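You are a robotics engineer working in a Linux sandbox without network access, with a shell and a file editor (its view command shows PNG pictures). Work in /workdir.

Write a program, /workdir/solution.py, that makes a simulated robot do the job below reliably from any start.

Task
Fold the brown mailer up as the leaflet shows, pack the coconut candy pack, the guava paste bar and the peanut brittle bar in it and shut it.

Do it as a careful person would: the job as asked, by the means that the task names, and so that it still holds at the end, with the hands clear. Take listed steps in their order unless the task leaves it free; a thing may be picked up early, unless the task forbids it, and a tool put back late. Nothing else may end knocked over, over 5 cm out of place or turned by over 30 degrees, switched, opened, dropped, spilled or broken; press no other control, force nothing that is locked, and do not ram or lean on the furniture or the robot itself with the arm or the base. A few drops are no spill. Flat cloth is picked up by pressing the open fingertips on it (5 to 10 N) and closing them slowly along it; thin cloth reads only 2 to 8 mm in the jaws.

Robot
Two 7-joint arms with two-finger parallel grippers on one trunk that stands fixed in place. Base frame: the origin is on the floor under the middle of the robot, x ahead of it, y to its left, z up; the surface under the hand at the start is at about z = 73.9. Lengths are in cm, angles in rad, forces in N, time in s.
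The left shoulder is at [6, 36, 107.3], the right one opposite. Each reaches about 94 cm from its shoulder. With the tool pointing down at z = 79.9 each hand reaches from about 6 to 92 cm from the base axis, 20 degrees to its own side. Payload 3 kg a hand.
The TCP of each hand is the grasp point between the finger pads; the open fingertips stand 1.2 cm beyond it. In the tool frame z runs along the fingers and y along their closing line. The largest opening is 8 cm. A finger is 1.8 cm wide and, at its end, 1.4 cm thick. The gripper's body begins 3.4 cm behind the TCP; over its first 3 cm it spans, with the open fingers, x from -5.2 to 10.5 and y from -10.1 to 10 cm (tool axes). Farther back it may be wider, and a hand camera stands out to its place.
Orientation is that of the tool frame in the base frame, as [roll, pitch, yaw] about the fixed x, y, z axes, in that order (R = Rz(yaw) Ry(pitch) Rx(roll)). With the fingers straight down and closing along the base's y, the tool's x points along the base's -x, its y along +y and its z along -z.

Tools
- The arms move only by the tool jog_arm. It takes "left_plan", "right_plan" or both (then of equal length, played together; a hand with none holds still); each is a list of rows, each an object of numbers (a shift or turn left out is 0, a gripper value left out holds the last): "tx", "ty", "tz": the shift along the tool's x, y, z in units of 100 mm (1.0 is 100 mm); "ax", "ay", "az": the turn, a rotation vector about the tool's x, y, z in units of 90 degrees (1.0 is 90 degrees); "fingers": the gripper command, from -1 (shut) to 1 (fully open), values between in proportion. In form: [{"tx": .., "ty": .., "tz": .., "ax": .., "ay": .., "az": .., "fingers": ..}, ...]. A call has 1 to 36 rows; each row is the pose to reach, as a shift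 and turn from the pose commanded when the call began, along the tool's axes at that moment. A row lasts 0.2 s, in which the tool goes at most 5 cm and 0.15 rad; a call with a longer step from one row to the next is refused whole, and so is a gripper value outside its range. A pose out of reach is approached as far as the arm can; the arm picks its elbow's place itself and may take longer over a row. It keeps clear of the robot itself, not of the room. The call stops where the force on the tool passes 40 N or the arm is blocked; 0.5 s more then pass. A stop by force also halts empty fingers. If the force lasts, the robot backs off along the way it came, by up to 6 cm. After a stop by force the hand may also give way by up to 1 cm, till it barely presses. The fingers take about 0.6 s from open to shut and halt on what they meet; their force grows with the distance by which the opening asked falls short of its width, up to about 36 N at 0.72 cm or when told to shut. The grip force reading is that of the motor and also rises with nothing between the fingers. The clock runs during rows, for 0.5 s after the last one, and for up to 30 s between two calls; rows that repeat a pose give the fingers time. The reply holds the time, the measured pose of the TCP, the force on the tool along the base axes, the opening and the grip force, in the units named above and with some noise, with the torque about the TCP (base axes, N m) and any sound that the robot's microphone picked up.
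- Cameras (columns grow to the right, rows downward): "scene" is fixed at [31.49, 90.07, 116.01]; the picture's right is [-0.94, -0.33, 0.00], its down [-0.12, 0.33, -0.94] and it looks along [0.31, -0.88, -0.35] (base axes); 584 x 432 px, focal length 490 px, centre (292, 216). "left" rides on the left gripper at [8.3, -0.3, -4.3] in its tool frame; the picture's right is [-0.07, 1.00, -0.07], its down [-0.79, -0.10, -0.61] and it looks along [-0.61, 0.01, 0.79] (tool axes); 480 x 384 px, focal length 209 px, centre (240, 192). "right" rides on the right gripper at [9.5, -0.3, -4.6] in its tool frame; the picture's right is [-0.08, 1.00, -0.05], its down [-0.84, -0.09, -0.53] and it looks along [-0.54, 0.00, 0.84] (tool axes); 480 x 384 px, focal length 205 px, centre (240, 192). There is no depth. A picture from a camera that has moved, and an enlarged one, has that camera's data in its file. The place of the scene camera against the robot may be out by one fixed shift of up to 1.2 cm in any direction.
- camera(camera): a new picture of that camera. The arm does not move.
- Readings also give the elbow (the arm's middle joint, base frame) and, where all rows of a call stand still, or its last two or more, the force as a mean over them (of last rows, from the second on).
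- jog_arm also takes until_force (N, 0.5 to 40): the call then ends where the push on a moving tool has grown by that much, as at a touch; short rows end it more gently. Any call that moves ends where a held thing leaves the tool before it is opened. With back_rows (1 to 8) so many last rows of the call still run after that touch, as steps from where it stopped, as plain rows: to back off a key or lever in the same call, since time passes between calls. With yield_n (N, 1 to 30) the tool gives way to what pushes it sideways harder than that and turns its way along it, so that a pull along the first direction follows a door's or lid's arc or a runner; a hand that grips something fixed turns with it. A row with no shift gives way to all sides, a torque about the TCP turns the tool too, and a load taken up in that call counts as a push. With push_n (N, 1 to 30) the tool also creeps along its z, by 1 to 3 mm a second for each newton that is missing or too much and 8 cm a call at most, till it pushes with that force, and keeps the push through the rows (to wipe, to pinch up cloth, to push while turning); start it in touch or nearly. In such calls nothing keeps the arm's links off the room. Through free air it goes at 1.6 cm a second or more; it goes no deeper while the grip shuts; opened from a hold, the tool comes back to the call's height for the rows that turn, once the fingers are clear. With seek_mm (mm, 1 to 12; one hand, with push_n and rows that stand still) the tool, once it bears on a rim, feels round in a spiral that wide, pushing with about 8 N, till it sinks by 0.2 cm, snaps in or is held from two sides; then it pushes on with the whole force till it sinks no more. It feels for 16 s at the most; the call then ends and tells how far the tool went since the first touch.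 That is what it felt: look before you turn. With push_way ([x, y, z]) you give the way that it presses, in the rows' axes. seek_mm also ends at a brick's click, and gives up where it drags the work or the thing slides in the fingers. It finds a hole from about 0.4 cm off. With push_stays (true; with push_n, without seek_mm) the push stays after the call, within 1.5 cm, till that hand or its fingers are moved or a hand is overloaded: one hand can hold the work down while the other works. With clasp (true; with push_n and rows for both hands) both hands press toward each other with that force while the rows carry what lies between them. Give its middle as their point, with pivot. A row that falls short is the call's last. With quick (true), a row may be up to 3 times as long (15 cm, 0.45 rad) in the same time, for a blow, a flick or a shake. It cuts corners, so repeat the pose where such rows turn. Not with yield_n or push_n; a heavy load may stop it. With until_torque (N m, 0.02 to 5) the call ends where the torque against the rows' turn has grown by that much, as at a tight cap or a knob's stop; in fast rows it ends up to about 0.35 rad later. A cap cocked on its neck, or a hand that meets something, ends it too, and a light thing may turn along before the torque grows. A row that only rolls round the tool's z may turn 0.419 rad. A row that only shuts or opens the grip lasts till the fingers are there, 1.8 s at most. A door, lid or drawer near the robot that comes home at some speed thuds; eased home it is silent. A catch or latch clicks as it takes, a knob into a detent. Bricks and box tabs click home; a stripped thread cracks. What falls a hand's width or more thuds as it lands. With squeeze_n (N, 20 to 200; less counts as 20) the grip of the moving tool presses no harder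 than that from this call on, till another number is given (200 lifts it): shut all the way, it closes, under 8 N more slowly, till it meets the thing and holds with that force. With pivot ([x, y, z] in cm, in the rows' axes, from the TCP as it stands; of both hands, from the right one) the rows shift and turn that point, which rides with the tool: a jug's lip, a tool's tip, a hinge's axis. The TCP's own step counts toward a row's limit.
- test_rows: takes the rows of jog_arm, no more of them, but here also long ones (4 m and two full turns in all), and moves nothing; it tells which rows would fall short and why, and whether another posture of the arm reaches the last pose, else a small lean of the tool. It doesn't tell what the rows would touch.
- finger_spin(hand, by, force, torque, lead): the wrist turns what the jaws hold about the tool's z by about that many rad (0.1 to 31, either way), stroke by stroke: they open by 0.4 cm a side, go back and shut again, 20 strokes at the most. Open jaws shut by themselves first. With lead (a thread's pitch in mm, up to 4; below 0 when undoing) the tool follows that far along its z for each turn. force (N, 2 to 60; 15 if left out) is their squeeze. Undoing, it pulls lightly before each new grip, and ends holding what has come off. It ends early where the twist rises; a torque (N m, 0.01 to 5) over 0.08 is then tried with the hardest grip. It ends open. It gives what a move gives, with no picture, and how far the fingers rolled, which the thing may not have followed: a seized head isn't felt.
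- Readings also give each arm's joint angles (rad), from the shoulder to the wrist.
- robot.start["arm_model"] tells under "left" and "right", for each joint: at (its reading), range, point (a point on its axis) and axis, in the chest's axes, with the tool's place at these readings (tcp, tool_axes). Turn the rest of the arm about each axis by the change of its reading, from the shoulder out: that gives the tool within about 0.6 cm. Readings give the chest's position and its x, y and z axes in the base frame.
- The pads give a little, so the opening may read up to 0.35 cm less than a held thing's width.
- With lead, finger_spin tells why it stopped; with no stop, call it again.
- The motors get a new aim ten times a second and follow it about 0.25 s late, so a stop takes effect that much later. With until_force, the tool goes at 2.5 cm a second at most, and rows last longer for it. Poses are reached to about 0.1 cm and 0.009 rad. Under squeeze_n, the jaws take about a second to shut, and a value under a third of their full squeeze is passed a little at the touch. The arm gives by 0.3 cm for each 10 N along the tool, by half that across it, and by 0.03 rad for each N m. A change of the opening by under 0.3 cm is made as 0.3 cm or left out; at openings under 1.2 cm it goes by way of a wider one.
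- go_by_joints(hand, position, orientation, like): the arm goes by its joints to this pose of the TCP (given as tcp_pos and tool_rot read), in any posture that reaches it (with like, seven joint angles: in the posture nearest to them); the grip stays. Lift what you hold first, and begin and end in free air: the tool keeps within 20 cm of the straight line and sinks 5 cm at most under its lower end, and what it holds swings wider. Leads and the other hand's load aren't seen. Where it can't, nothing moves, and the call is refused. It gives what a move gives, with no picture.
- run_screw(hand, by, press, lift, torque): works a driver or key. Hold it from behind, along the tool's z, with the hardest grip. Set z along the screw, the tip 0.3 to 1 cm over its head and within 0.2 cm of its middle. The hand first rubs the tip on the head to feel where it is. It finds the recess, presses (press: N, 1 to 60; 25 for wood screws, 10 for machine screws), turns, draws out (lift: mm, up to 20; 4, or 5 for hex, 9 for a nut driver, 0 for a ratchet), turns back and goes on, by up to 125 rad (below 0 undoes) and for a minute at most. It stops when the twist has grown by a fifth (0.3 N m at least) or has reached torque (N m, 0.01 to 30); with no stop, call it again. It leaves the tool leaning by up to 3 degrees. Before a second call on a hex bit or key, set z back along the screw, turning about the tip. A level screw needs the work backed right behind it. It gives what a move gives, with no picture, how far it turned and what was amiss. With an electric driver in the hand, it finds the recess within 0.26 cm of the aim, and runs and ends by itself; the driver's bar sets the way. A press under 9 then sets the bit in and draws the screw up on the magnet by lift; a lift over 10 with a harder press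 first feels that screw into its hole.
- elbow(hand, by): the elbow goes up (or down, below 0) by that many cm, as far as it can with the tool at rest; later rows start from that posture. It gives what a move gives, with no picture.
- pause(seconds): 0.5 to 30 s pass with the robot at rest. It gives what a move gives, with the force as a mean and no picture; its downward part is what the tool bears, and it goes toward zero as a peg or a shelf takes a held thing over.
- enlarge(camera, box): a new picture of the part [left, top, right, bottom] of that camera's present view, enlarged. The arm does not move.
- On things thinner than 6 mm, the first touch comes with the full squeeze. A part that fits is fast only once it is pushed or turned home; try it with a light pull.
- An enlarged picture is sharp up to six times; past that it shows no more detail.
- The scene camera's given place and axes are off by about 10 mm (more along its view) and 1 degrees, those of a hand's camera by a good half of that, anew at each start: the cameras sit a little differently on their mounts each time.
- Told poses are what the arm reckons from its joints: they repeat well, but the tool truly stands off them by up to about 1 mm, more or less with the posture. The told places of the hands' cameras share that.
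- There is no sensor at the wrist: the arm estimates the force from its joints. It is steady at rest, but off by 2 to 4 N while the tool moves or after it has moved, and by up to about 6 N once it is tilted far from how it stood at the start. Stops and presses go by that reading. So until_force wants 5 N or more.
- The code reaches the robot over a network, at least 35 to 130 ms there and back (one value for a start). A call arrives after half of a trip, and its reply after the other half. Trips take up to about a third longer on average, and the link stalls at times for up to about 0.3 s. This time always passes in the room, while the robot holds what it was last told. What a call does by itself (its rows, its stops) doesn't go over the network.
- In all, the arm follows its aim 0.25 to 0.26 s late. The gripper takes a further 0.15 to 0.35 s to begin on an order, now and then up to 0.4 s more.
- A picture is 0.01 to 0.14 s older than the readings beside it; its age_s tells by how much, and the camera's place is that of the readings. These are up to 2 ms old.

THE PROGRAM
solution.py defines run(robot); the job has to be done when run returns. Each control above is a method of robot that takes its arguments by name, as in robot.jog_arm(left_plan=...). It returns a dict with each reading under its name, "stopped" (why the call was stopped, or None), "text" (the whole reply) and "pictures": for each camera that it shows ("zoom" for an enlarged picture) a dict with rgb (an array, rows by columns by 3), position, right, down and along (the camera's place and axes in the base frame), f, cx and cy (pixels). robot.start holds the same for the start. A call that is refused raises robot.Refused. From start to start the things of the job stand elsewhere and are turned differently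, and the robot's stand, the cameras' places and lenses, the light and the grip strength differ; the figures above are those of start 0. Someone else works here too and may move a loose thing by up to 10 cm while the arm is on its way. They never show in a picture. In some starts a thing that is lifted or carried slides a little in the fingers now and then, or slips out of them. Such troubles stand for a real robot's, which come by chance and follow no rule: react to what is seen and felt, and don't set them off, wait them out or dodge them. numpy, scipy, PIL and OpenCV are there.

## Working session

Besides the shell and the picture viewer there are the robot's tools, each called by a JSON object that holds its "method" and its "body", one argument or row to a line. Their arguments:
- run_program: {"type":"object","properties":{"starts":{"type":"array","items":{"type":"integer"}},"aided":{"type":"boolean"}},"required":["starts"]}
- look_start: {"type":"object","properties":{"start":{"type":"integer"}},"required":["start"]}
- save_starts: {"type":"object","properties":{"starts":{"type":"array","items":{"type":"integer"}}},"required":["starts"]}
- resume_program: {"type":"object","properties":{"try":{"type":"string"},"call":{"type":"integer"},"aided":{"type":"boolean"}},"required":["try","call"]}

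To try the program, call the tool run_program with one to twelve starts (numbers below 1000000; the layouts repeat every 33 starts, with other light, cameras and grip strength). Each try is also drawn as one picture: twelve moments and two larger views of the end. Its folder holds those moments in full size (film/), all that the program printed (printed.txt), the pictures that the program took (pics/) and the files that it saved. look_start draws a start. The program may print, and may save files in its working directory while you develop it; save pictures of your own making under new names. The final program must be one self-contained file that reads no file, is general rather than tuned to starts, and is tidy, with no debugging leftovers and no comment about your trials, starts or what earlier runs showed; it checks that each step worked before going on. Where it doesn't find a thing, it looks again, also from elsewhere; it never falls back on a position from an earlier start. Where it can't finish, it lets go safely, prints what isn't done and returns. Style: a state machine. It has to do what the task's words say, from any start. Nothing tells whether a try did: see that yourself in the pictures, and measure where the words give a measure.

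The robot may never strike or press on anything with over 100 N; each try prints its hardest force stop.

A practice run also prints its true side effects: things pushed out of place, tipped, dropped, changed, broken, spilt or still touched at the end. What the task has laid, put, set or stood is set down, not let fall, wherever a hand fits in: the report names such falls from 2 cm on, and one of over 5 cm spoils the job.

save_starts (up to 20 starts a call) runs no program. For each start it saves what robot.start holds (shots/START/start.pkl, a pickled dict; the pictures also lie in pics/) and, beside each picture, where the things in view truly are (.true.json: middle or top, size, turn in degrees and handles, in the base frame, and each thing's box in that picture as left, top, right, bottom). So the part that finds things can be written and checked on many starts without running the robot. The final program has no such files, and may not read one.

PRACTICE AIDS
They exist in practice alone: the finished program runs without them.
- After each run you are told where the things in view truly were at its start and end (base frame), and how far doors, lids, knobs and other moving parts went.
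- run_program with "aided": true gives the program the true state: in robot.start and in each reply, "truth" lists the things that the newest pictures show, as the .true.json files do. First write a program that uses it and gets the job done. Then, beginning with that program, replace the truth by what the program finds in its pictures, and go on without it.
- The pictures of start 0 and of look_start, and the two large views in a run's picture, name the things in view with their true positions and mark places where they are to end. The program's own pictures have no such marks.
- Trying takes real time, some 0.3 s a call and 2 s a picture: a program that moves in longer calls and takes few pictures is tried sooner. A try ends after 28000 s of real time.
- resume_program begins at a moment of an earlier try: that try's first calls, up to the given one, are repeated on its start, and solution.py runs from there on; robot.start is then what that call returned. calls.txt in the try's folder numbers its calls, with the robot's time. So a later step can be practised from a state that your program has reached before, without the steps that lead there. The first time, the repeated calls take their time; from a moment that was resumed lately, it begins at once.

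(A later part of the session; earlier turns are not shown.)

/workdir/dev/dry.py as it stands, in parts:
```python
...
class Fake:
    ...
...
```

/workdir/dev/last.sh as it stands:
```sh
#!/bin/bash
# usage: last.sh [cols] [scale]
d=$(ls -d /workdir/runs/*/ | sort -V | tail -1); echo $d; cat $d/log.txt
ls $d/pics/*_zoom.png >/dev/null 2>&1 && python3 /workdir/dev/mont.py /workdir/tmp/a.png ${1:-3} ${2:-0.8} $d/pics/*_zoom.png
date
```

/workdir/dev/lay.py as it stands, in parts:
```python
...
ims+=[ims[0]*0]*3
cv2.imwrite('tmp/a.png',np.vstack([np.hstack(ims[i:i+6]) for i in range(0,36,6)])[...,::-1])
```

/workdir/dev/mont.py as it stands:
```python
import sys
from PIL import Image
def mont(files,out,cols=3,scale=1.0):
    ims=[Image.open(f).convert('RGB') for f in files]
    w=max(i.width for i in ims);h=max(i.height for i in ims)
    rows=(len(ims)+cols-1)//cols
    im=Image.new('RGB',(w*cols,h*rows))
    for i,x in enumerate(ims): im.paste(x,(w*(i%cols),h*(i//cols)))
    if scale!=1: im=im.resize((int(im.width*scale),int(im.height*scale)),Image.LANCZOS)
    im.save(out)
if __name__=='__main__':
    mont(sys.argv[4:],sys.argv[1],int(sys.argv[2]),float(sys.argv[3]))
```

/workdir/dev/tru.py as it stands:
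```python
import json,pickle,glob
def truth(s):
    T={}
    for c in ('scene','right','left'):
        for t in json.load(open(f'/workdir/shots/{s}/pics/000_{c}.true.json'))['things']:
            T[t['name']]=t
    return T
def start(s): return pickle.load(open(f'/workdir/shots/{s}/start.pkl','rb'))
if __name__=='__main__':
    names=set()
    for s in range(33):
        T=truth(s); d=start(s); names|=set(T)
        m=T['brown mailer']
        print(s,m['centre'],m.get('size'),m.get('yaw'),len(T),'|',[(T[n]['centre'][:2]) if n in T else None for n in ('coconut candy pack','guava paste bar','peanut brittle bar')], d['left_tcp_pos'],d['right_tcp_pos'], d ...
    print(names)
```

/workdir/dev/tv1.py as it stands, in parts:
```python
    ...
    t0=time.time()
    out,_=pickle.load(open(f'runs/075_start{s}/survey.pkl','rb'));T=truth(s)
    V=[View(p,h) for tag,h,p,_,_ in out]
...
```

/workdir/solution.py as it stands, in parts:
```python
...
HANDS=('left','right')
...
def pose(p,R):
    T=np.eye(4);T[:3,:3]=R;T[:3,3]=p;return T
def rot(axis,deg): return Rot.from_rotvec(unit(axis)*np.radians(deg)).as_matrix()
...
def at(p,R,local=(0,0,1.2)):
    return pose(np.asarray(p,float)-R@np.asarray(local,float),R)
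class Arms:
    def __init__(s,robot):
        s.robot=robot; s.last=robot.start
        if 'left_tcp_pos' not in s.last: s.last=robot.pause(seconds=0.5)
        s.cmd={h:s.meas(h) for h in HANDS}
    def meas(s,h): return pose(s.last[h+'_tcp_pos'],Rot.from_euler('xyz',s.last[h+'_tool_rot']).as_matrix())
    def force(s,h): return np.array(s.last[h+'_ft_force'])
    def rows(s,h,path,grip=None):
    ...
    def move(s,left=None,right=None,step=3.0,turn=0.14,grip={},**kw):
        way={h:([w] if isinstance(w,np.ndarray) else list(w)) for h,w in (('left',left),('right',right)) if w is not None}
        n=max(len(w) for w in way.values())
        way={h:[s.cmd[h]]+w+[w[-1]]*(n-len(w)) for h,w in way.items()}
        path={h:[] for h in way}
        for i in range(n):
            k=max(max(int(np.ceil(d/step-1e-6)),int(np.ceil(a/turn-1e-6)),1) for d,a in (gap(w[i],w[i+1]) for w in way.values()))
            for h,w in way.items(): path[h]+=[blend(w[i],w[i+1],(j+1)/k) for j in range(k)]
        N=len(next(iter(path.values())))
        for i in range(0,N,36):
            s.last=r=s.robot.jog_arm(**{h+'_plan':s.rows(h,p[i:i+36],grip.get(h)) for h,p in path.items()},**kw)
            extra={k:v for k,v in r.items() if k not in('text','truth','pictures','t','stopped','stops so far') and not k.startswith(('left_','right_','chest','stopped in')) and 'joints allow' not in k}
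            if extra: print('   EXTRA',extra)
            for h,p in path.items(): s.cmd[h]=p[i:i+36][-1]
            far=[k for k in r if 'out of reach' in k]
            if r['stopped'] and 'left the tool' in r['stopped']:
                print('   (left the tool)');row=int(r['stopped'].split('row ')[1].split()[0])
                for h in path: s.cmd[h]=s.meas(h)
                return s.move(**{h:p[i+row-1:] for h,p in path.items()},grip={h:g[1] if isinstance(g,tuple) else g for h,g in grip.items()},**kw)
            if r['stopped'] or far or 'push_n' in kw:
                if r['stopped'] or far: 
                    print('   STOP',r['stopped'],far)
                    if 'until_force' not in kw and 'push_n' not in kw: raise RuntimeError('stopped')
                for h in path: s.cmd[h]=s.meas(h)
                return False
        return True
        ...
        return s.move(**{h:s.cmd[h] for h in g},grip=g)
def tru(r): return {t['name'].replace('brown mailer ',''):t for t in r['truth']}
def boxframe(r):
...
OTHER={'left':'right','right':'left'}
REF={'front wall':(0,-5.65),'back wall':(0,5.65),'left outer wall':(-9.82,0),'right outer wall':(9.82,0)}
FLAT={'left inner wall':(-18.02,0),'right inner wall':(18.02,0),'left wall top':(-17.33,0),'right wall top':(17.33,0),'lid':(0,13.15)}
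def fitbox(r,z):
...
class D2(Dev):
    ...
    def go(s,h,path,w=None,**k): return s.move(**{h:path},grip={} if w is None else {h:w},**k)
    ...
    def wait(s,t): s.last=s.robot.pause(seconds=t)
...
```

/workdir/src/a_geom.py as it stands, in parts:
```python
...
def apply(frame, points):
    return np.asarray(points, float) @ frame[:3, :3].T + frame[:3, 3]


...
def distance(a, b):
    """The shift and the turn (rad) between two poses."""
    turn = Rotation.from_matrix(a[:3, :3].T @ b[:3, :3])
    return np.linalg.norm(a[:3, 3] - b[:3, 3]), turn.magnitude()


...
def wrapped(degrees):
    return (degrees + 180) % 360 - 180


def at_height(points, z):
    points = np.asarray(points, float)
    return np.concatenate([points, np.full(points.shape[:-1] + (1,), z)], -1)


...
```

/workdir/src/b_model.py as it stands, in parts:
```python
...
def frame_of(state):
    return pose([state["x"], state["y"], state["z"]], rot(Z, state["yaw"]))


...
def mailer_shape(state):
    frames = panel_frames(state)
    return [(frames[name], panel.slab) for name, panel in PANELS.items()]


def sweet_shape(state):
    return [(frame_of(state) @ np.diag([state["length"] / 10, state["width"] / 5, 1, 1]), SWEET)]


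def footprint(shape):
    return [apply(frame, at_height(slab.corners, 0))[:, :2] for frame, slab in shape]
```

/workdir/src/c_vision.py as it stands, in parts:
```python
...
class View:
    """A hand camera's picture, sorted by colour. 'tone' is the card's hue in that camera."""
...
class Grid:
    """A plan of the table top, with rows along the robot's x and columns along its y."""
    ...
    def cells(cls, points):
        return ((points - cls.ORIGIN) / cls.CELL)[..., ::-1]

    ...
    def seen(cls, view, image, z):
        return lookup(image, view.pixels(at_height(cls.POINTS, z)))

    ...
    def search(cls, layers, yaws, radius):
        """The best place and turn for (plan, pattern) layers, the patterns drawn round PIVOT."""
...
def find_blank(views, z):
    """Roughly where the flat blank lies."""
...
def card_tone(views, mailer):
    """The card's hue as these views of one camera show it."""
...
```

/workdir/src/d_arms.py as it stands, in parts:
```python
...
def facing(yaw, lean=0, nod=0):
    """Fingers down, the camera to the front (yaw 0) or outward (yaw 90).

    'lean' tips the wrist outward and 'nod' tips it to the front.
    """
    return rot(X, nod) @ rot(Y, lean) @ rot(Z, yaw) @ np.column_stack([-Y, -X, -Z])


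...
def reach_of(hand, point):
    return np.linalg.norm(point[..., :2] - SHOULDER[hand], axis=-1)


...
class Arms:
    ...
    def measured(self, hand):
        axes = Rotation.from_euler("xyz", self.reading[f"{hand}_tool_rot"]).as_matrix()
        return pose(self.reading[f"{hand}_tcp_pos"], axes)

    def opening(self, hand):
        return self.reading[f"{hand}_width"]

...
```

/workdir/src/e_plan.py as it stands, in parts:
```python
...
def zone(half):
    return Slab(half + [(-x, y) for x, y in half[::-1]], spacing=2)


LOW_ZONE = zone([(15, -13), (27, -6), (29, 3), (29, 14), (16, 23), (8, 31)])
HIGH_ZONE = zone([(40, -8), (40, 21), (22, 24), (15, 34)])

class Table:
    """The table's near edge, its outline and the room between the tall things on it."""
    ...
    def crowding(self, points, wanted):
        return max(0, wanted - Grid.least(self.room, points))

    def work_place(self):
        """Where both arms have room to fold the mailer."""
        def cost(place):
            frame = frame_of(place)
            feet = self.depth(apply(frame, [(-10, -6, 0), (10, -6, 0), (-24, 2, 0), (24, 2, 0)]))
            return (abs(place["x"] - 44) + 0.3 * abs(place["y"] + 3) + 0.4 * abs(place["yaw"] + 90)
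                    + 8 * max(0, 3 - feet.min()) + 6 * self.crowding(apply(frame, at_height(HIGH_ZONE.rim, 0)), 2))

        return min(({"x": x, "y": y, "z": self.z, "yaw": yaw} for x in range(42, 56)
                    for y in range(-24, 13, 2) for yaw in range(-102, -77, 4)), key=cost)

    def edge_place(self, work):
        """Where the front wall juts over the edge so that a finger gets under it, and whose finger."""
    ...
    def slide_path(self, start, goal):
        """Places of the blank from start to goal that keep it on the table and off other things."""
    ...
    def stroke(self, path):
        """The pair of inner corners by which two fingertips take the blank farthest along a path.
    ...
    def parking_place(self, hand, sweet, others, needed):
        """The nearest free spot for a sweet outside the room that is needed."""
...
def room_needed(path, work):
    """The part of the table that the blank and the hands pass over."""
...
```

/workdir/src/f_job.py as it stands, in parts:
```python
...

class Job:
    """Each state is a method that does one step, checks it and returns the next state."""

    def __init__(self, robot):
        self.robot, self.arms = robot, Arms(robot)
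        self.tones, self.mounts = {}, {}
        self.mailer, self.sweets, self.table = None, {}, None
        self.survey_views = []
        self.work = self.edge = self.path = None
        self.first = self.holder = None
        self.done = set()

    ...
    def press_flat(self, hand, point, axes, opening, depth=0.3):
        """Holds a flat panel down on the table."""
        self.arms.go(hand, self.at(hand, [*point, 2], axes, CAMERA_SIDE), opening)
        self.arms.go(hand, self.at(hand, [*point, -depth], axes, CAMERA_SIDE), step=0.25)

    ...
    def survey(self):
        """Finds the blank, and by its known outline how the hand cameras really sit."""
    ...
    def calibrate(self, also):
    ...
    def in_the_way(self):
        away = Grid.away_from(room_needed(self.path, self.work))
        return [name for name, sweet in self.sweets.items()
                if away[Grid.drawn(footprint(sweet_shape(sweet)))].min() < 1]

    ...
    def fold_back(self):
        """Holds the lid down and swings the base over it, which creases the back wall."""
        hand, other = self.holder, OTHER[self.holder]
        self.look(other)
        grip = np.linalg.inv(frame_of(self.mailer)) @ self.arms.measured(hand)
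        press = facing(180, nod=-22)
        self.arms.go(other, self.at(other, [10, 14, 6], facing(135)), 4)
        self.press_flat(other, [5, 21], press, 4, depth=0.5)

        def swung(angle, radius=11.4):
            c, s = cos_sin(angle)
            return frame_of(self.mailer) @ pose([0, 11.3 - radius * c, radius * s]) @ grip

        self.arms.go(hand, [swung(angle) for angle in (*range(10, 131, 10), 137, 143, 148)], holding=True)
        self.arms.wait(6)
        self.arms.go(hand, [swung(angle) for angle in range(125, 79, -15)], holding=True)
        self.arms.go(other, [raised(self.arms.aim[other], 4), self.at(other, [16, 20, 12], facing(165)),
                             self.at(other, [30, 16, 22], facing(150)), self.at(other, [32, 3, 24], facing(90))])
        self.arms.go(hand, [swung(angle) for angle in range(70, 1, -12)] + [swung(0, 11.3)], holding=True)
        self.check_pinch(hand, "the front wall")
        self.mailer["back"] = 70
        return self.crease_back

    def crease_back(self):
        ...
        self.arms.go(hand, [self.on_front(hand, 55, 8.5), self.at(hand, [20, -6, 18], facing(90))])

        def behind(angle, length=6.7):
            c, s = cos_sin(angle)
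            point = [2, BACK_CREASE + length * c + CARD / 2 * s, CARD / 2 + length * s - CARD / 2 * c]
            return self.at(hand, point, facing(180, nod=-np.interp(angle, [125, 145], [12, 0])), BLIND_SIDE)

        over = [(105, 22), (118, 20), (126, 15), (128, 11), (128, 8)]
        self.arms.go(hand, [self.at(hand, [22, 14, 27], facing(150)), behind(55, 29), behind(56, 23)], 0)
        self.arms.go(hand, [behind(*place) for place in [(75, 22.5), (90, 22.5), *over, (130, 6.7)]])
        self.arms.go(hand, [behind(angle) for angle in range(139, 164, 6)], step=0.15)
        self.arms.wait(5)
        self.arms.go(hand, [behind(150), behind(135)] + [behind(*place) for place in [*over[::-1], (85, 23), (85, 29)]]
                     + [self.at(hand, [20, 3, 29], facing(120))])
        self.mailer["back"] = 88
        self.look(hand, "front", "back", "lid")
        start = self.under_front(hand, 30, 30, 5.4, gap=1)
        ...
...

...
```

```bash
        for width in (2, 4, 5.6):
            self.arms.go(hand, astride(5.6 + width, width, 8.6), width)
        self.arms.go(hand, [astride(10.8, 5.6, 7), astride(10.3, 5.6, 5), astride(10.3, 5.6, 3.8)], step=0.8)
        for width in (4, 2.8, 2, 1.4):
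            self.arms.go(hand, astride(10, max(width, 1.9), 3.8, -3), width)
        self.arms.set_jaws(hand, 0)
        for lean in (3, 8, 12, 6, 0, -4, 0):
            self.arms.go(hand, astride(9.97, self.arms.opening(hand), 3.8, lean), turn=0.03)
        thickness = self.arms.opening(hand)
        self.arms.set_jaws(hand, 3)
        if not 0.7 < thickness < 1.2:
            raise Trouble(f"the {hand} side wall did not close round its ears")

    def seat_wall(self, hand):
        """Presses the wall's top home with the palm."""
        self.arms.go(hand, self.at(hand, [9.5, -1, 3.8], facing(0)))
        self.arms.go(hand, self.at(hand, [9.5, -1, 2.3], facing(0)), step=0.15)
        self.arms.wait(1)
        self.arms.go(hand, [self.at(hand, [9.5, -1, 10], facing(0)), self.at(hand, [13, -4, 15], facing(10))])

    # -- states: packing and shutting

    def tip_lid_back(self):
        """Bends the lid back out of the way by its tuck flap, creasing the flap as well."""
        hand = OTHER[self.holder]
        self.look(hand, "back", "lid", "tuck")

        def on_tuck(share, length=5):
            return self.at(hand, [4, 0, length], facing(90), on=tuck_frame(-88 * share, 108 * share))

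        self.arms.go(hand, [self.at(hand, [14, -3, 29], facing(70)), on_tuck(0, 10), on_tuck(0)])
        self.pinch(hand, "the tuck flap")
        self.arms.go(hand, [on_tuck(share) for share in np.linspace(0, 1, 9)], step=2)
        self.arms.wait(4)
        self.arms.go(hand, [on_tuck(share) for share in (0.85, 0.7, 0.56)], step=2)
        self.arms.set_jaws(hand, 5)
        self.arms.go(hand, on_tuck(0.56, 11))
        self.mailer.update(lid=-50, tuck=60)
        return self.pack_sweet

    def pack_sweet(self):
        """Lays the next sweet in the tray. The palm meets the rim early, so the lowest goes in aslant."""
        name = next(name for name in SWEETS if name not in self.done)
        shift, lean, depth = {COCONUT: (1.8, 12, 3.4), GUAVA: (1.5, 4, 3.4), PEANUT: (1.5, 0, 4.3)}[name]
        hand = "left" if self.sweets[name]["y"] > self.mailer["y"] else "right"
        self.free(hand)
        self.look(hand, "lid", "tuck")
        self.pick(hand, name, shift, lean)

        def over(x, y, z, lean=0):
            return self.at(hand, [x, y, z], facing(90, lean))

        self.arms.go(hand, self.arms.route(hand, over(23, -1, 4.5, lean))
                     + [over(20, -2, 13), over(10, -2, 13), over(2.3, 0, 12)], step=2, holding=True)
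        self.arms.go(hand, over(2.3, 0, depth), step=0.5)
        self.release(hand, name)
        self.arms.go(hand, [over(2.3, 0, 12), over(6, -2, 17)], step=1)
        self.done.add(name)
        del self.sweets[name]
        return self.pack_sweet if self.sweets else self.fold_wing

    def fold_wing(self):
        """Swings a wing in by a pinch, then squeezes it against the lid."""
        hand = self.next_hand("wing")
        self.look(hand, "lid", "tuck")
        opening, axes, lid = 5, facing(90, 68), lid_frame(self.mailer["lid"] + self.mailer["back"] - 90)

        def pinching(angle, length=4.6):
            return self.at(hand, [length, 0, 6.2], facing(90, 55), on=lid @ pose(8.7 * X, rot(Z, -angle)))

        def pushing(angle, length):
            c, s = cos_sin(angle)
            point = [9 + length * c + CARD / 2 * s, -length * s + CARD / 2 * c, 6.4]
            return self.at(hand, point, axes, (0, opening / 2 + 1.4 * (angle <= 90), 0), lid)

        def astride(x, width):
            return self.at(hand, [x, 0.4, 6.4], axes, (0, -width / 2, 0), lid)

        self.arms.go(hand, [self.at(hand, [22, -1, 17], facing(60)), pinching(0, 10), pinching(0)], opening)
        self.pinch(hand, "the wing")
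        self.arms.go(hand, [pinching(angle) for angle in range(15, 106, 15)])
        self.arms.wait(3)
        self.arms.go(hand, [pinching(angle) for angle in (90, 75, 60)])
        self.arms.set_jaws(hand, opening)
        self.arms.go(hand, [pinching(60, 8.5), pushing(50, 11), pushing(35, 9), pushing(35, 5.5)])
        self.arms.go(hand, [pushing(*place) for place in ((50, 5.5), (70, 5.4), (90, 5.1), (105, 3.5), (120, 3.4),
                                                          (135, 3.5))], step=0.7)
        self.arms.go(hand, astride(5.6, opening))
        for width in (3.6, 2.4, 1.3):
            self.arms.go(hand, astride(5.6, width), width, step=0.2)
        self.arms.wait(5)
        self.arms.go(hand, astride(5.6, 3.4), 3.4, step=0.2)
        self.arms.go(hand, astride(9, 3.4), step=0.8)
        self.arms.go(hand, [astride(16, 3.4), self.at(hand, [22, -3, 17], facing(60))], step=2.5)
        self.mailer[f"{hand} wing"] = 97
        return self.lower_lid if self.finished(hand, "wing") else self.fold_wing

    def lower_lid(self):
        """One hand moves over to press on a side wall; the other bends the lid forward."""
        holder, hand = self.holder, OTHER[self.holder]
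        self.look(hand, "lid", "tuck")
        self.arms.set_jaws(holder, 3)
        clamp = facing(90, 42)
        self.arms.go(holder, [self.on_rim(holder, 5), self.at(holder, [14, FRONT_CREASE, 11], facing(90, 35)),
                              self.at(holder, [14, 0, 10], clamp), self.at(holder, [9.95, 0, 8.6], clamp)])
        self.arms.go(holder, self.at(holder, [9.95, 0, 7.35], clamp), 6, step=0.2)

        def behind(lid, nod):
            length, back = (11.1, 2) if lid <= nod else (9, 0)
            return self.at(hand, apply(lid_frame(lid), [0, CARD / 2, length]), facing(0, nod=nod),
                           (FINGER_HALF_WIDTH, 0, -back))

        self.arms.go(hand, [self.at(hand, [20, 8, 23], facing(20)), self.at(hand, [17, 19, 21], facing(0, nod=-15)),
                            self.at(hand, [0, 19, 20], facing(0, nod=-20)),
                            pose(2.5 * frame_of(self.mailer)[:3, 1]) @ behind(-50, -20)], 5)
        self.arms.go(hand, [behind(*place) for place in ((-35, -20), (-20, -20), (-5, -15), (15, -10), (35, -5),
                                                         (55, 0), (70, 0), (79, 0))], step=0.9)
        self.arms.wait(4)
        self.arms.go(hand, [behind(60, 0), behind(30, 0), self.at(hand, [2, 0, 23], facing(0))])
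        self.mailer.update(lid=43, tuck=60)
        return self.tuck_in

    def tuck_in(self):
        """Astride the lid's front crease, squeezes the flap under and leads it down behind the front wall."""
        holder, hand = self.holder, OTHER[self.holder]
        self.look(hand, "lid", "tuck")
        span = 4.3

        def on_lid(lid):
            return apply(lid_frame(lid), [1, CARD / 2, LID_LENGTH - span])

        def astride(lid, tuck, above=0):
            on_tuck = apply(tuck_frame(lid, tuck), [1, CARD / 2, span])
            across = on_lid(lid) - on_tuck
            axes = facing(90, nod=np.degrees(np.arctan2(across[2], across[1])))
            return self.at(hand, on_tuck + across / 2, axes, (0, 0, above)), np.linalg.norm(across)

        self.arms.go(hand, [self.at(hand, [6, -4, 24], facing(75)), astride(43, 62, 4)[0], astride(43, 62)[0]], 7.9)
        for lid, tuck in ((42, 75), (41, 88), (40, 100), (40, 109), (41, 115), (47, 115), (53, 114), (57, 113), (61, 113)):
            self.arms.go(hand, *astride(lid, tuck), step=0.3)
        for lid, nod, width in ((63, 22, 5.8), (68, 15, 6.6), (78, 10, 6.6), (86, 8, 6.6), (91, 8, 6.6)):
            self.arms.go(hand, self.at(hand, on_lid(lid), facing(90, nod=nod), (0, -width / 2, 0)), width, step=0.3)
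        self.arms.wait(6)
        self.arms.lift(hand, 10)
        self.mailer.update(lid=90, tuck=90)
        self.arms.go(holder, [raised(self.arms.aim[holder], 4), self.ready(holder)])
        self.holder = None
        self.look(hand, "lid")
        self.rise()
        return None

    def run(self):
        state = self.survey
        while state:
            state = state()


STATIONS = ((22, 60, 108, facing(180, nod=15)), (18, 48, 106, facing(90)), (31, 42, 119, facing(0, nod=-22)))


def run(robot):
    Job(robot).run()
E
cat > dev/dry.py <<'E'
import sys,time;sys.path.insert(0,'dev')
from tru import *
from kin import Kin
exec(''.join(open(f).read() for f in sorted(glob.glob('src/?_*.py'))))
np.set_printoptions(precision=2,suppress=True,linewidth=200)
ST=start(0);K={h:Kin(ST,h) for h in HANDS}
class Fake:
    class Refused(Exception):pass
    def __init__(s):
        s.start=ST;s.T={h:pose(ST[h+'_tcp_pos'],Rotation.from_euler('xyz',ST[h+'_tool_rot']).as_matrix()) for h in HANDS};s.w={h:8 for h in HANDS};s.log=[];s.tag='';s.t=0;s.calls=0
    def r(s):
        d={'stopped':None,'pictures':{h:None for h in HANDS}}
        for h in HANDS: d[h+'_tcp_pos']=s.T[h][:3,3];d[h+'_tool_rot']=Rotation.from_matrix(s.T[h][:3,:3]).as_euler('xyz');d[h+'_width']=max(s.w[h],.95 if s.fn=='roll_wall' and h==s.mv else .27)
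        return d
    def jog_arm(s,**k):
        f=sys._getframe(1)
        while isinstance(f.f_locals.get('self'),Arms): f=f.f_back
        s.fn=f.f_code.co_name;s.calls+=1
        for h in HANDS:
            T0=s.T[h]
            for r in k.get(h+'_plan',[]):
                s.T[h]=T0@pose(np.array([r['tx'],r['ty'],r['tz']])*10,Rotation.from_rotvec(np.array([r['ax'],r['ay'],r['az']])*np.pi/2).as_matrix());s.mv=h
                if 'fingers' in r:s.w[h]=4*(r['fingers']+1)
                s.log.append((s.fn,h,s.T[h]))
        s.t+=.6+.2*len(k.get('left_plan') or k['right_plan'])
        return s.r()
    def pause(s,seconds): s.t+=seconds;return s.r()
def dry(x,y,yaw,first):
    R=Fake();J=Job(R);J.mailer=dict(x=x,y=y,z=74.,yaw=yaw);J.work=dict(J.mailer);J.first=first
    J.view=lambda h:None;J.track=lambda *a,**k:None
    st=J.lift_front
    while st:
        if st==J.pack_sweet: st=J.fold_wing
        st=st()
    return R,J
if __name__=='__main__':
    print(K['left'].lim.T)
    for place in [(44,-3,-90,'left'),(42,-22,-82,'left'),(42,-14,-90,'right'),(42,-3,-90,'right'),(52,-3,-98,'right'),(54,-8,-82,'left')]:
        R,J=dry(*place);q={h:np.array(ST[h+'_joint angles']) for h in HANDS};W={};last={}
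        for fn,h,T in R.log:
            if h in last and distance(T,last[h])[0]<2 and distance(T,last[h])[1]<.1: continue
            last[h]=T;q[h],e=K[h].ik(T,q[h],12);m,j=K[h].margin(q[h]);m-=e*(e>.3)
            if m<W.get((fn,h[0]),(.15,))[0]: W[fn,h[0]]=(round(float(m),2),j,(np.linalg.inv(frame_of(J.mailer))@T)[:3,3].round().tolist())
        print(place,round(R.t),R.calls,W)
    pts=np.array([(x,y,z) for x in (-2.6,2.6) for y in (-10.2,10.2) for z in (-3.4,-10)]+[(-5.2,y,-4.6) for y in(-2,2)]+[(11,y,z) for y in (-1.5,1.5) for z in(-5,-8)]+[(6*np.cos(a),6*np.sin(a),z) for a in np.arange(8)*np.pi/4 for z in(-15,-22,-29)])
    I=np.linalg.inv(frame_of(J.mailer));P=np.array([apply(I@T,pts) for fn,h,T in R.log if fn not in('rise','go_overhead')]);F=np.array([fn for fn,h,T in R.log if fn not in('rise','go_overhead')])
    for zmax in (2.5,12,27):
        o=[]
        for x0 in range(0,50,5):
            k=(abs(P[...,0])>=x0)&(abs(P[...,0])<x0+5)&(P[...,2]<zmax)
            if k.any(): yy=np.where(k,P[...,1],-99);o.append(f'{x0}:{yy.max():.0f}({F[yy.max(1).argmax()]})')
        print(zmax,*o)
E
time python3 dev/dry.py
```

```text
[[-2.86 -1.73 -2.86  0.1  -2.86 -0.58 -3.65]
 [ 2.86  1.73  2.86  3.04  2.86  3.12  2.08]]
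(44, -3, -90, 'left') 458 209 {('crease_back', 'l'): (-10.1, 1, [-2.0, 23.0, 25.0]), ('free', 'r'): (0.14, 4, [18.0, -7.0, 16.0])}
(42, -22, -82, 'left') 459 209 {('crease_back', 'l'): (-44.32, 2, [-8.0, -10.0, 4.0]), ('look', 'l'): (-39.8, 2, [-23.0, -3.0, 17.0]), ('stand_front_up', 'l'): (-43.52, 2, [-8.0, -8.0, 5.0]), ('fold_front_ear', 'r'): (0.09, 4, [13.0, -8.0, 13.0]), ('free', 'l'): (-33.12, 2, [-8.0, -6.0, 6.0]), ('fold_front_ear', 'l'): (-41.05, 2, [-12.0, -4.0, 6.0]), ('fold_back_ear', 'l'): (-79.93, 2, [-16.0, 4.0, 5.0]), ('raise_wall', 'l'): (-71.54, 2, [-20.0, -3.0, 10.0]), ('roll_wall', 'l'): (-41.74, 2, [-8.0, -1.0, 8.0]), ('seat_wall', 'l'): (-36.91, 2, [-10.0, -1.0, 9.0]), ('fold_wing', 'l'): (-40.15, 2, [-10.0, 8.0, 16.0]), ('lower_lid', 'l'): (-35.76, 2, [-20.0, 8.0, 24.0])}
(42, -14, -90, 'right') 458 209 {('lift_front', 'r'): (-1.4, 3, [8.0, -11.0, 0.0]), ('stand_front_up', 'r'): (0.06, 6, [7.0, -6.0, 6.0]), ('fold_back', 'r'): (-14.14, 6, [7.0, 15.0, 12.0]), ('crease_back', 'r'): (-4.31, 4, [14.0, -9.0, 14.0]), ('free', 'r'): (0.09, 4, [18.0, -7.0, 16.0]), ('look', 'r'): (0.14, 4, [18.0, -6.0, 18.0]), ('fold_front_ear', 'r'): (0.09, 4, [13.0, -8.0, 13.0])}
(42, -3, -90, 'right') 458 209 {('crease_back', 'r'): (0.03, 4, [16.0, -8.0, 15.0]), ('free', 'r'): (0.09, 4, [18.0, -7.0, 16.0]), ('fold_front_ear', 'r'): (0.15, 4, [13.0, -8.0, 9.0]), ('fold_back_ear', 'r'): (0.15, 4, [24.0, -3.0, 16.0]), ('look', 'r'): (0.14, 4, [18.0, -6.0, 18.0])}
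(52, -3, -98, 'right') 459 209 {('press_flat', 'l'): (-4.18, 2, [-5.0, 21.0, 1.0]), ('fold_back', 'l'): (-3.79, 2, [-5.0, 21.0, 5.0])}
(54, -8, -82, 'left') 459 209 {('press_flat', 'r'): (-1.9, 2, [5.0, 21.0, 1.0]), ('fold_back', 'r'): (-1.5, 2, [5.0, 21.0, 5.0]), ('crease_back', 'l'): (-4.49, 4, [-2.0, 23.0, 25.0]), ('lower_lid', 'l'): (-4.3, 4, [0.0, 19.0, 21.0])}
2.5 0:33(press_flat) 5:33(press_flat) 10:8(fold_back_ear) 15:17(fold_wing) 20:15(fold_back_ear) 25:2(fold_back_ear)
12 0:34(press_flat) 5:34(press_flat) 10:32(fold_back) 15:27(press_flat) 20:24(pinch) 25:24(fold_wing) 30:22(fold_back_ear) 35:22(fold_wing) 40:15(fold_back_ear) 45:15(fold_back_ear)
27 0:37(press_flat) 5:35(press_flat) 10:33(fold_back) 15:31(fold_back) 20:30(fold_back) 25:29(fold_back) 30:28(pinch) 35:30(pinch) 40:30(fold_wing) 45:24(fold_wing)
real	0m8.304s
user	0m8.042s
sys	0m0.107s
```

```bash
cd /workdir; cat > dev/ed.py <<'E'
def sub(f,*pairs):
    p=f'/workdir/src/{f}.py' if '/' not in f else f;s=open(p).read()
    for a,b in zip(pairs[::2],pairs[1::2]):
        assert s.count(a)==1,(s.count(a),a)
        s=s.replace(a,b)
    open(p,'w').write(s)
def func(f,name,new):
    import ast
    p=f'/workdir/src/{f}.py';s=open(p).read();L=s.split('\n');t=ast.parse(s)
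    c=[n for top in t.body for n in ([top]+(top.body if isinstance(top,ast.ClassDef) else [])) if getattr(n,'name','')==name];assert len(c)==1,(name,len(c))
    n=c[0];a=min([n.lineno]+[d.lineno for d in n.decorator_list])
    L[a-1:n.end_lineno+(0 if new else 1)]=new.strip('\n').split('\n') if new else [];open(p,'w').write('\n'.join(L))
E
python3 - <<'E'
import sys;sys.path.insert(0,'dev')
from ed import *
sub('e_plan','HIGH_ZONE = zone([(40, -8), (40, 21), (22, 24), (15, 34)])','HIGH_ZONE = zone([(45, -8), (45, 18), (25, 23), (12, 25), (8, 32)])',
'''            return (abs(place["x"] - 44) + 0.3 * abs(place["y"] + 3) + 0.4 * abs(place["yaw"] + 90)
                    + 8 * max(0, 3 - feet.min()) + 6 * self.crowding(apply(frame, at_height(HIGH_ZONE.rim, 0)), 2))''',
'''            strain = sum(max(0, reach_of(hand, apply(frame, [2 * sign, 25, 0])) - 76)
                         + max(0, 28 - reach_of(hand, apply(frame, [15 * sign, -8, 0]))) for hand, sign in SIDE.items())
            return (0.5 * abs(place["x"] - 44) + 0.3 * abs(place["y"] + 2) + 0.3 * abs(place["yaw"] + 90)
                    + 10 * strain + 15 * max(0, 1.5 - feet.min())
                    + 6 * self.crowding(apply(frame, at_height(HIGH_ZONE.rim, 0)), 2))''',
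'for x in range(42, 56)','for x in range(38, 54)')
sub('f_job','press = facing(180, nod=-22)','press = facing(180, nod=-15)','self.press_flat(other, [5, 21], press, 4, depth=0.5)','self.press_flat(other, [5, 19.5], press, 4, depth=0.5)',
'(*range(10, 131, 10), 137, 143, 148)','range(10, 131, 10)','range(125, 79, -15)','range(120, 79, -10)','self.arms.wait(6)\n        self.arms.go(hand, [swung','self.arms.wait(5)\n        self.arms.go(hand, [swung',
'self.at(other, [16, 20, 12], facing(165))','self.at(other, [19, 16, 12], facing(150))','self.at(other, [30, 16, 22], facing(150))','self.at(other, [30, 12, 20], facing(120))',
'behind(55, 29), behind(56, 23)','behind(62, 30), behind(55, 23)','self.at(hand, [22, 14, 27], facing(150))','self.at(hand, [21, 10, 28], facing(140))',
'self.at(hand, [17, 19, 21], facing(0, nod=-15))','self.at(hand, [15, 15, 22], facing(0, nod=-15))','self.at(hand, [0, 19, 20], facing(0, nod=-20))','self.at(hand, [0, 17, 21], facing(0, nod=-20))')
E
cat > dev/hooks.py <<'E'


# ======== DEV HOOKS
import pickle, builtins, sys, traceback, base64, zlib, time
np.set_printoptions(precision=2,suppress=True,linewidth=220)
_log=open('log.txt','w');_det=open('detail.txt','w')
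def LOG(*a): builtins.print(*a,file=_log,flush=True);builtins.print(*a,file=_det,flush=True)
def print(*a): LOG('PRINT',*a);builtins.print(*a)
def _tru(r): return {t['name'].replace('brown mailer ',''):t for t in r.get('truth') or []}
_REF={'front wall':(0,-5.65),'back wall':(0,5.65),'left outer wall':(-9.82,0),'right outer wall':(9.82,0)}
_FLAT={'left inner wall':(-18.02,0),'right inner wall':(18.02,0),'left wall top':(-17.33,0),'right wall top':(17.33,0),'lid':(0,13.15)}
def _fitbox(T):
    m=T['brown mailer'];a=[(0,0)];b=[m['centre'][:2]]
    for n,p in {**_REF,**_FLAT}.items():
        if n in T and (n in _REF or abs(T[n]['pivot'][2]-m['centre'][2])<.25): a.append(p);b.append(T[n]['pivot'][:2])
    a=np.array(a,float);b=np.array(b);A0=a-a.mean(0);B0=b-b.mean(0)
    t=np.degrees(np.arctan2((A0[:,0]*B0[:,1]-A0[:,1]*B0[:,0]).sum(),(A0*B0).sum())) if len(a)>2 else m['yaw']
    t=m['yaw']+np.clip(wrapped(t-m['yaw']),-.5,.5);c=b.mean(0)-rot(Z,t)[:2,:2]@a.mean(0)
    return dict(x=c[0],y=c[1],z=m['centre'][2]-.15,yaw=t)
def _ab(n): return ''.join(w[0] for w in n.split()).upper() if n!='lid' else 'lid'
def _err(J,T,m=None):
    m=m or J.mailer
    if 'brown mailer' not in T or not m: return ''
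    t=_fitbox(T);D=np.linalg.inv(frame_of(m))@frame_of(t)
    return f"[{D[0,3]:.2f} {D[1,3]:.2f} {D[2,3]:.1f} {wrapped(t['yaw']-m['yaw']):.1f}{' t%d'%T['brown mailer']['tilt'] if T['brown mailer']['tilt'] else ''}]"
class _Spy:
    def __init__(s,robot,n=0): s._r=robot;s.n=n;s.J=None;s.T={};s.seen={};s.seen2={};s.start=robot.start;s.Refused=robot.Refused;s.t=0;s.fm={}
    def changes(s,seen,th=1.2):
        ch=[]
        for n,t in sorted(s.T.items()):
            if 'now' in t and abs(t['now']-seen.get(n,0))>th: ch.append(f"{_ab(n)}={t['now']:.0f}");seen[n]=t['now']
        return ' '.join(ch)
    def __getattr__(s,name):
        def call(**k):
            f=sys._getframe(1)
            while isinstance(f.f_locals.get('self'),Arms): f=f.f_back
            s.n+=1
            r=getattr(s._r,name)(**k);s.T=_tru(r);s.t=r.get('t',s.t);J=s.J
            if J is None or 'left_tcp_pos' not in r: return r
            B=frame_of(J.mailer) if J.mailer else np.eye(4);I=np.linalg.inv(B);o=[]
            for h in HANDS:
                T=pose(r[h+'_tcp_pos'],Rotation.from_euler('xyz',r[h+'_tool_rot']).as_matrix());F=B[:3,:3].T@r[h+'_ft_force']
                if np.linalg.norm(F)>max(14,s.fm.get(f.f_code.co_name,0)): s.fm[f.f_code.co_name]=round(np.linalg.norm(F))
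                o.append(f"{h[0].upper()}{apply(I@T,TIP*Z).round(1)}F{F.round().astype(int)}w{r[h+'_width']}" if h+'_plan' in k else f"{h[0]}F{F.round().astype(int)}")
            ex={k:v for k,v in r.items() if k not in('text','truth','pictures','t','stops so far') and v and not k.startswith(('left_','right_','chest','stopped in')) and 'joints allow' not in k}
            builtins.print(s.n,f.f_code.co_name,*o,s.changes(s.seen2),_err(J,s.T),file=_det,flush=True)
            if ex: LOG('   !',s.n,f.f_code.co_name,str(ex)[:200])
            return r
        return call
def run(robot):
    S=_Spy(robot,_RESUME[0] if _RESUME else 0)
    if 'left_tcp_pos' not in S.start: S.start=S.pause(seconds=.5)
    J=S.J=Job(S);shots=open('shots.pkl','wb')
    if _RESUME:
        d=pickle.loads(zlib.decompress(base64.b85decode(_RESUME[1])));J.arms.aim=d.pop('aim');first=d.pop('state');tb=d.pop('table');J.__dict__.update(d)
        if tb: J.table=Table.__new__(Table);J.table.__dict__.update({k:v.astype('f') if isinstance(v,np.ndarray) else v for k,v in tb.items()})
    def wrap_state(name):
        fn=getattr(J,name)
        def state():
            LOG(f"{name} #{S.n} t{S.t:.0f}",S.changes(S.seen),_err(J,S.T),S.fm or '');S.fm={}
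            d={k:v for k,v in J.__dict__.items() if k not in('robot','arms','survey_views','table') and not callable(v)}
            d.update(aim=J.arms.aim,state=name,table=J.table and {k:(np.clip(v,-30,30)*4).round().astype('f2')/4 if isinstance(v,np.ndarray) else v for k,v in J.table.__dict__.items()})
            pickle.dump(d,open(f'state{S.n}.pkl','wb'))
            if name==_STOP: return None
            try: return fn()
            except (Trouble,robot.Refused):
                tb=traceback.extract_tb(sys.exc_info()[2]);LOG('   TROUBLE',S.n,'>'.join(t.name for t in tb[1:5]),str(sys.exc_info()[1])[:250],S.changes(S.seen));raise
        state.__name__=name;state.__doc__=fn.__doc__;setattr(J,name,state)
    for name in _STATES: wrap_state(name)
    if _RESUME and first!='survey':
        sv=J.survey
        def once(): J.survey=sv;return getattr(J,first)
        once.__name__='survey';J.survey=once
    view=J.view
    def view2(hand):
        v=view(hand);pickle.dump(dict(n=S.n,hand=hand,picture=v.picture,tone=v.tone,mount=J.mounts[hand],mailer=dict(J.mailer),sweets=copy.deepcopy(J.sweets),truth=S.T,fn=[f.name for f in traceback.extract_stack()[-6:-1]],tools={h:J.arms.measured(h) for h in HANDS},widths={h:J.arms.opening(h) for h in HANDS}),shots);shots.flush();return v
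    J.view=view2
    global fit_outline
    fo=fit_outline
    def fit2(shape,guess,doubt,views,*a,**k):
        f=fo(shape,guess,doubt,views,*a,**k)
        if shape is mailer_shape:
            h=views[0].hand;g=distance(J.arms.aim[h],J.arms.measured(h))
            LOG(f'   fit#{S.n}{h[0]} {f.matched} {f.share:.2f}',_err(J,S.T,guess),'->',_err(J,S.T,f.state) or np.array([f.state[k]-guess[k] for k in ('x','y','yaw')]),*[f"{_ab(k).lower() if ' ' in k else k}={f.state[k]:.0f}" for k in doubt if k in PANELS],'|',S.changes(S.seen),f'off{g[0]:.2f},{g[1]:.3f}' if g[0]>.08 or g[1]>.004 else '')
        return f
    fit_outline=fit2
    t0=time.time()
    try: J.run()
    except Exception: LOG(''.join(traceback.format_exc().splitlines(True)[-7:])[:700])
    if J.work: LOG('work',*[np.array([p[k] for k in('x','y','yaw')]) for p in (J.work,J.edge)],J.first)
    LOG(f'END #{S.n} t{S.t:.0f} real{time.time()-t0:.0f}',S.changes(S.seen),S.fm or '')
E
cat > dev/build.py <<'E'
# usage: build.py [final] [stop=STATE] [resume=RUN:CALL]
import sys,glob,re,zlib,base64
a=dict((x.split('=')+[1])[:2] for x in sys.argv[1:])
src=''.join(open(f).read() for f in sorted(glob.glob('/workdir/src/?_*.py')))
if 'final' not in a:
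    job=src[src.index('class Job'):]
    names=[n for n in re.findall(r'    def (\w+)\(self\):',job) if re.search(r'self\.'+n+r'\b(?!\()',job)]
    res=None
    if 'resume' in a:
        r,n=a['resume'].split(':');res=(int(n),base64.b85encode(zlib.compress(open(f'/workdir/runs/{r}/state{n}.pkl','rb').read())))
    src+=open('/workdir/dev/hooks.py').read()+f'\n_STATES={names!r}\n_STOP={a.get("stop")!r}\n_RESUME={res!r}\n'
    if 'extra' in a: src+=open(a['extra']).read()
compile(src,'s','exec');open('/workdir/solution.py','w').write(src)
E
python3 dev/build.py; tail -3 solution.py
```

```text
_STATES=['survey', 'feel_table', 'plan_slide', 'park_sweet', 'slide_blank', 'lift_front', 'fold_back', 'crease_back', 'fold_ears', 'fold_wall', 'tip_lid_back', 'pack_sweet', 'fold_wing', 'lower_lid', 'tuck_in']
_STOP=None
_RESUME=None
```

{"method": "run_program", "body": {
  "starts": [6],
  "aided": true
}}

```text
start 6: the program ran to its end; ended at 13 s after 10 calls; force stops 0; side effects: none; picture: runs/077_start6/film.png
truly, at the start (base frame, cm): brown mailer middle [41.4, -2.8, 74.3], turned -110.0 degrees; coconut candy pack middle [46.5, 42.3, 75.0]; brown mailer inside top [41.8, -3.0, 74.5], turned -110.0 degrees; guava paste bar middle [44.9, -30.5, 75.0], turned -99.0 degrees; peanut brittle bar middle [66.4, -28.1, 75.0], turned 175.0 degrees; brown mailer right lid wing middle [54.8, -20.0, 74.3], turned to 0.0 degrees (shut 90.0, open 0.0); brown mailer left wall top middle [47.5, 13.8, 74.3], turned to 0.0 degrees (shut 90.0, open 0.0); brown mailer left inner wall middle [48.9, 17.5, 74.3], turned to 0.0 degrees (shut 90.0, open 0.0); brown mailer right back ear middle [45.9, -17.3, 74.3], turned to 0.0 degrees (shut 90.0, open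 0.0); brown mailer left outer wall middle [46.1, 9.9, 74.3], turned to -0.0 degrees (shut 90.0, open 0.0); brown mailer left back ear middle [54.2, 5.2, 74.3], turned to 0.0 degrees (shut 90.0, open 0.0); brown mailer right inner wall middle [33.9, -23.2, 74.3], turned to 0.0 degrees (shut 90.0, open 0.0); brown mailer right wall top middle [35.3, -19.4, 74.3], turned to 0.0 degrees (shut 90.0, open 0.0); brown mailer left front ear middle [36.9, 11.7, 74.3], turned to -0.0 degrees (shut 90.0, open 0.0); brown mailer left lid wing middle [62.8, 1.5, 74.3], turned to 0.0 degrees (shut 90.0, open 0.0); brown mailer right outer wall middle [36.7, -15.6, 74.3], turned to -0.0 degrees (shut 90.0, open 0.0)
truly, at the end (base frame, cm): brown mailer middle [41.4, -2.8, 74.3], turned -110.0 degrees; coconut candy pack middle [46.5, 42.3, 75.0]; brown mailer inside top [41.8, -3.0, 74.5], turned -110.0 degrees; guava paste bar middle [44.9, -30.5, 75.0], turned -99.0 degrees; peanut brittle bar middle [66.4, -28.1, 75.0], turned 175.0 degrees
truly, parts that move: brown mailer right lid wing turns from 90 (shut) to 0 (open) degrees: 0 at the start, 0 to 0 on the way, 0 at the end; brown mailer left wall top turns from 90 (shut) to 0 (open) degrees: 0 at the start, 0 to 0 on the way, 0 at the end; brown mailer left inner wall turns from 90 (shut) to 0 (open) degrees: 0 at the start, 0 to 0 on the way, 0 at the end; brown mailer right back ear turns from 90 (shut) to 0 (open) degrees: 0 at the start, 0 to 0 on the way, 0 at the end; brown mailer left outer wall turns from 90 (shut) to 0 (open) degrees: -0 at the start, -0 to -0 on the way, -0 at the end; brown mailer left back ear turns from 90 (shut) to 0 (open) degrees: 0 at the start, 0 to 0 on the way, 0 at the end; brown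 mailer right inner wall turns from 90 (shut) to 0 (open) degrees: 0 at the start, 0 to 0 on the way, 0 at the end; brown mailer right wall top turns from 90 (shut) to 0 (open) degrees: 0 at the start, 0 to 0 on the way, 0 at the end
```

```bash
cd /workdir; bash dev/last.sh
```

```text
/workdir/runs/077_start6/
survey #0 t0   
  File "solution.py", line 1389, in fit2
    h=views[0].hand;g=distance(J.arms.aim[h],J.arms.measured(h))
                                             ~~~~~~~~~~~~~~~^^^
  File "solution.py", line 477, in measured
    axes = Rotation.from_euler("xyz", self.reading[f"{hand}_tool_rot"]).as_matrix()
                                      ~~~~~~~~~~~~^^^^^^^^^^^^^^^^^^^^
KeyError: 'left_tool_rot'

END #10 t13 real12  
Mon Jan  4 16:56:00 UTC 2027
```

```bash
cd /workdir; python3 - <<'E'
import sys;sys.path.insert(0,'dev')
from ed import *
func('d_arms','picture','''
    def picture(self, hand):
        return self.robot.camera(camera=hand)["pictures"][hand]
''')
E
python3 dev/build.py
cat > dev/tv2.py <<'E'
import sys,time;sys.path.insert(0,'dev')
from tru import *
exec(''.join(open(f).read() for f in sorted(glob.glob('src/?_*.py'))))
np.set_printoptions(precision=1,suppress=True,linewidth=200)
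P3=lambda p:np.array([p[k] for k in('x','y','yaw')]);ims=[]
for s in (1,6,19,26,29):
    t0=time.time()
    out,_=pickle.load(open(f'runs/075_start{s}/survey.pkl','rb'))
    J=Job.__new__(Job);V=[View(p,h) for tag,h,p,_,_ in out[2:]]
    J.mailer=find_blank(V,74.);J.tones={h:card_tone([v for v in V if v.hand==h],J.mailer) for h in HANDS}
    J.survey_views=[View(v.picture,v.hand,J.tones[v.hand]) for v in V]
    SW=SWEETS
    if s==26: SWEETS=(COCONUT,PEANUT)
    J.calibrate({'z':1.5});SWEETS=SW;T=J.table
    J.work=T.work_place();J.first,J.edge=T.edge_place(J.work);J.path=T.slide_path(J.mailer,J.edge)
    print(s,P3(J.work),P3(J.edge),J.first,len(J.path),T.stroke(J.path),[n[:5] for n in J.in_the_way()],round(time.time()-t0))
    im=np.zeros(T.room.shape+(3,),np.uint8);im[T.inside>0]=(40,120,40);im[T.room<0]=(90,90,90);need=room_needed(J.path,J.work);im[need]+=np.uint8([0,30,70])
    dr=lambda ps,c:cv2.polylines(im,[np.round(Grid.cells(p[:,:2])).astype(np.int32) for p in ps],True,c)
    dr(footprint(mailer_shape(J.mailer)),(255,255,255));dr(footprint(mailer_shape(J.edge)),(0,255,255));dr([apply(frame_of(J.work),at_height(HIGH_ZONE.corners,0))],(255,0,0))
    for n,q in J.sweets.items():
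        dr(footprint(sweet_shape(q)),(0,0,255))
        if n in J.in_the_way():
            p=T.parking_place('left' if q['y']>J.mailer['y'] else 'right',q,[o for o in J.sweets.values() if o is not q],need);q.update(x=p[0],y=p[1]);dr(footprint(sweet_shape(q)),(255,0,255))
    ims.append(cv2.resize(im[::-1,::-1],None,fx=1.3,fy=1.3))
cv2.imwrite('tmp/a.png',np.vstack([np.hstack(ims[:3]),np.hstack(ims[3:]+[ims[0]*0])]))
E
python3 dev/tv2.py
```

```text
1 [ 44  -2 -90] [ 45.6  -1.5 -90. ] left 22 (22, {'left': (array([-1,  1]), 180), 'right': (array([ 1, -1]), 0)}) [] 2
6 [ 41 -12 -90] [ 34.  -11.5 -90. ] left 8 (8, {'left': (array([-1, -1]), 270), 'right': (array([1, 1]), 90)}) ['guava', 'peanu'] 2
19 [ 49   4 -98] [ 52.   4. -98.] right 34 (15, {'left': (array([ 1, -1]), 0), 'right': (array([-1,  1]), 90)}) ['guava', 'peanu', 'cocon'] 2
26 [ 43  -2 -90] [ 40.6  -1.5 -90. ] left 37 (18, {'left': (array([ 1, -1]), 90), 'right': (array([-1,  1]), 90)}) ['peanu', 'cocon'] 2
29 [ 44  -2 -90] [ 34.7  -3.5 -90. ] left 26 (10, {'left': (array([1, 1]), 270), 'right': (array([-1, -1]), 90)}) ['cocon'] 2
```

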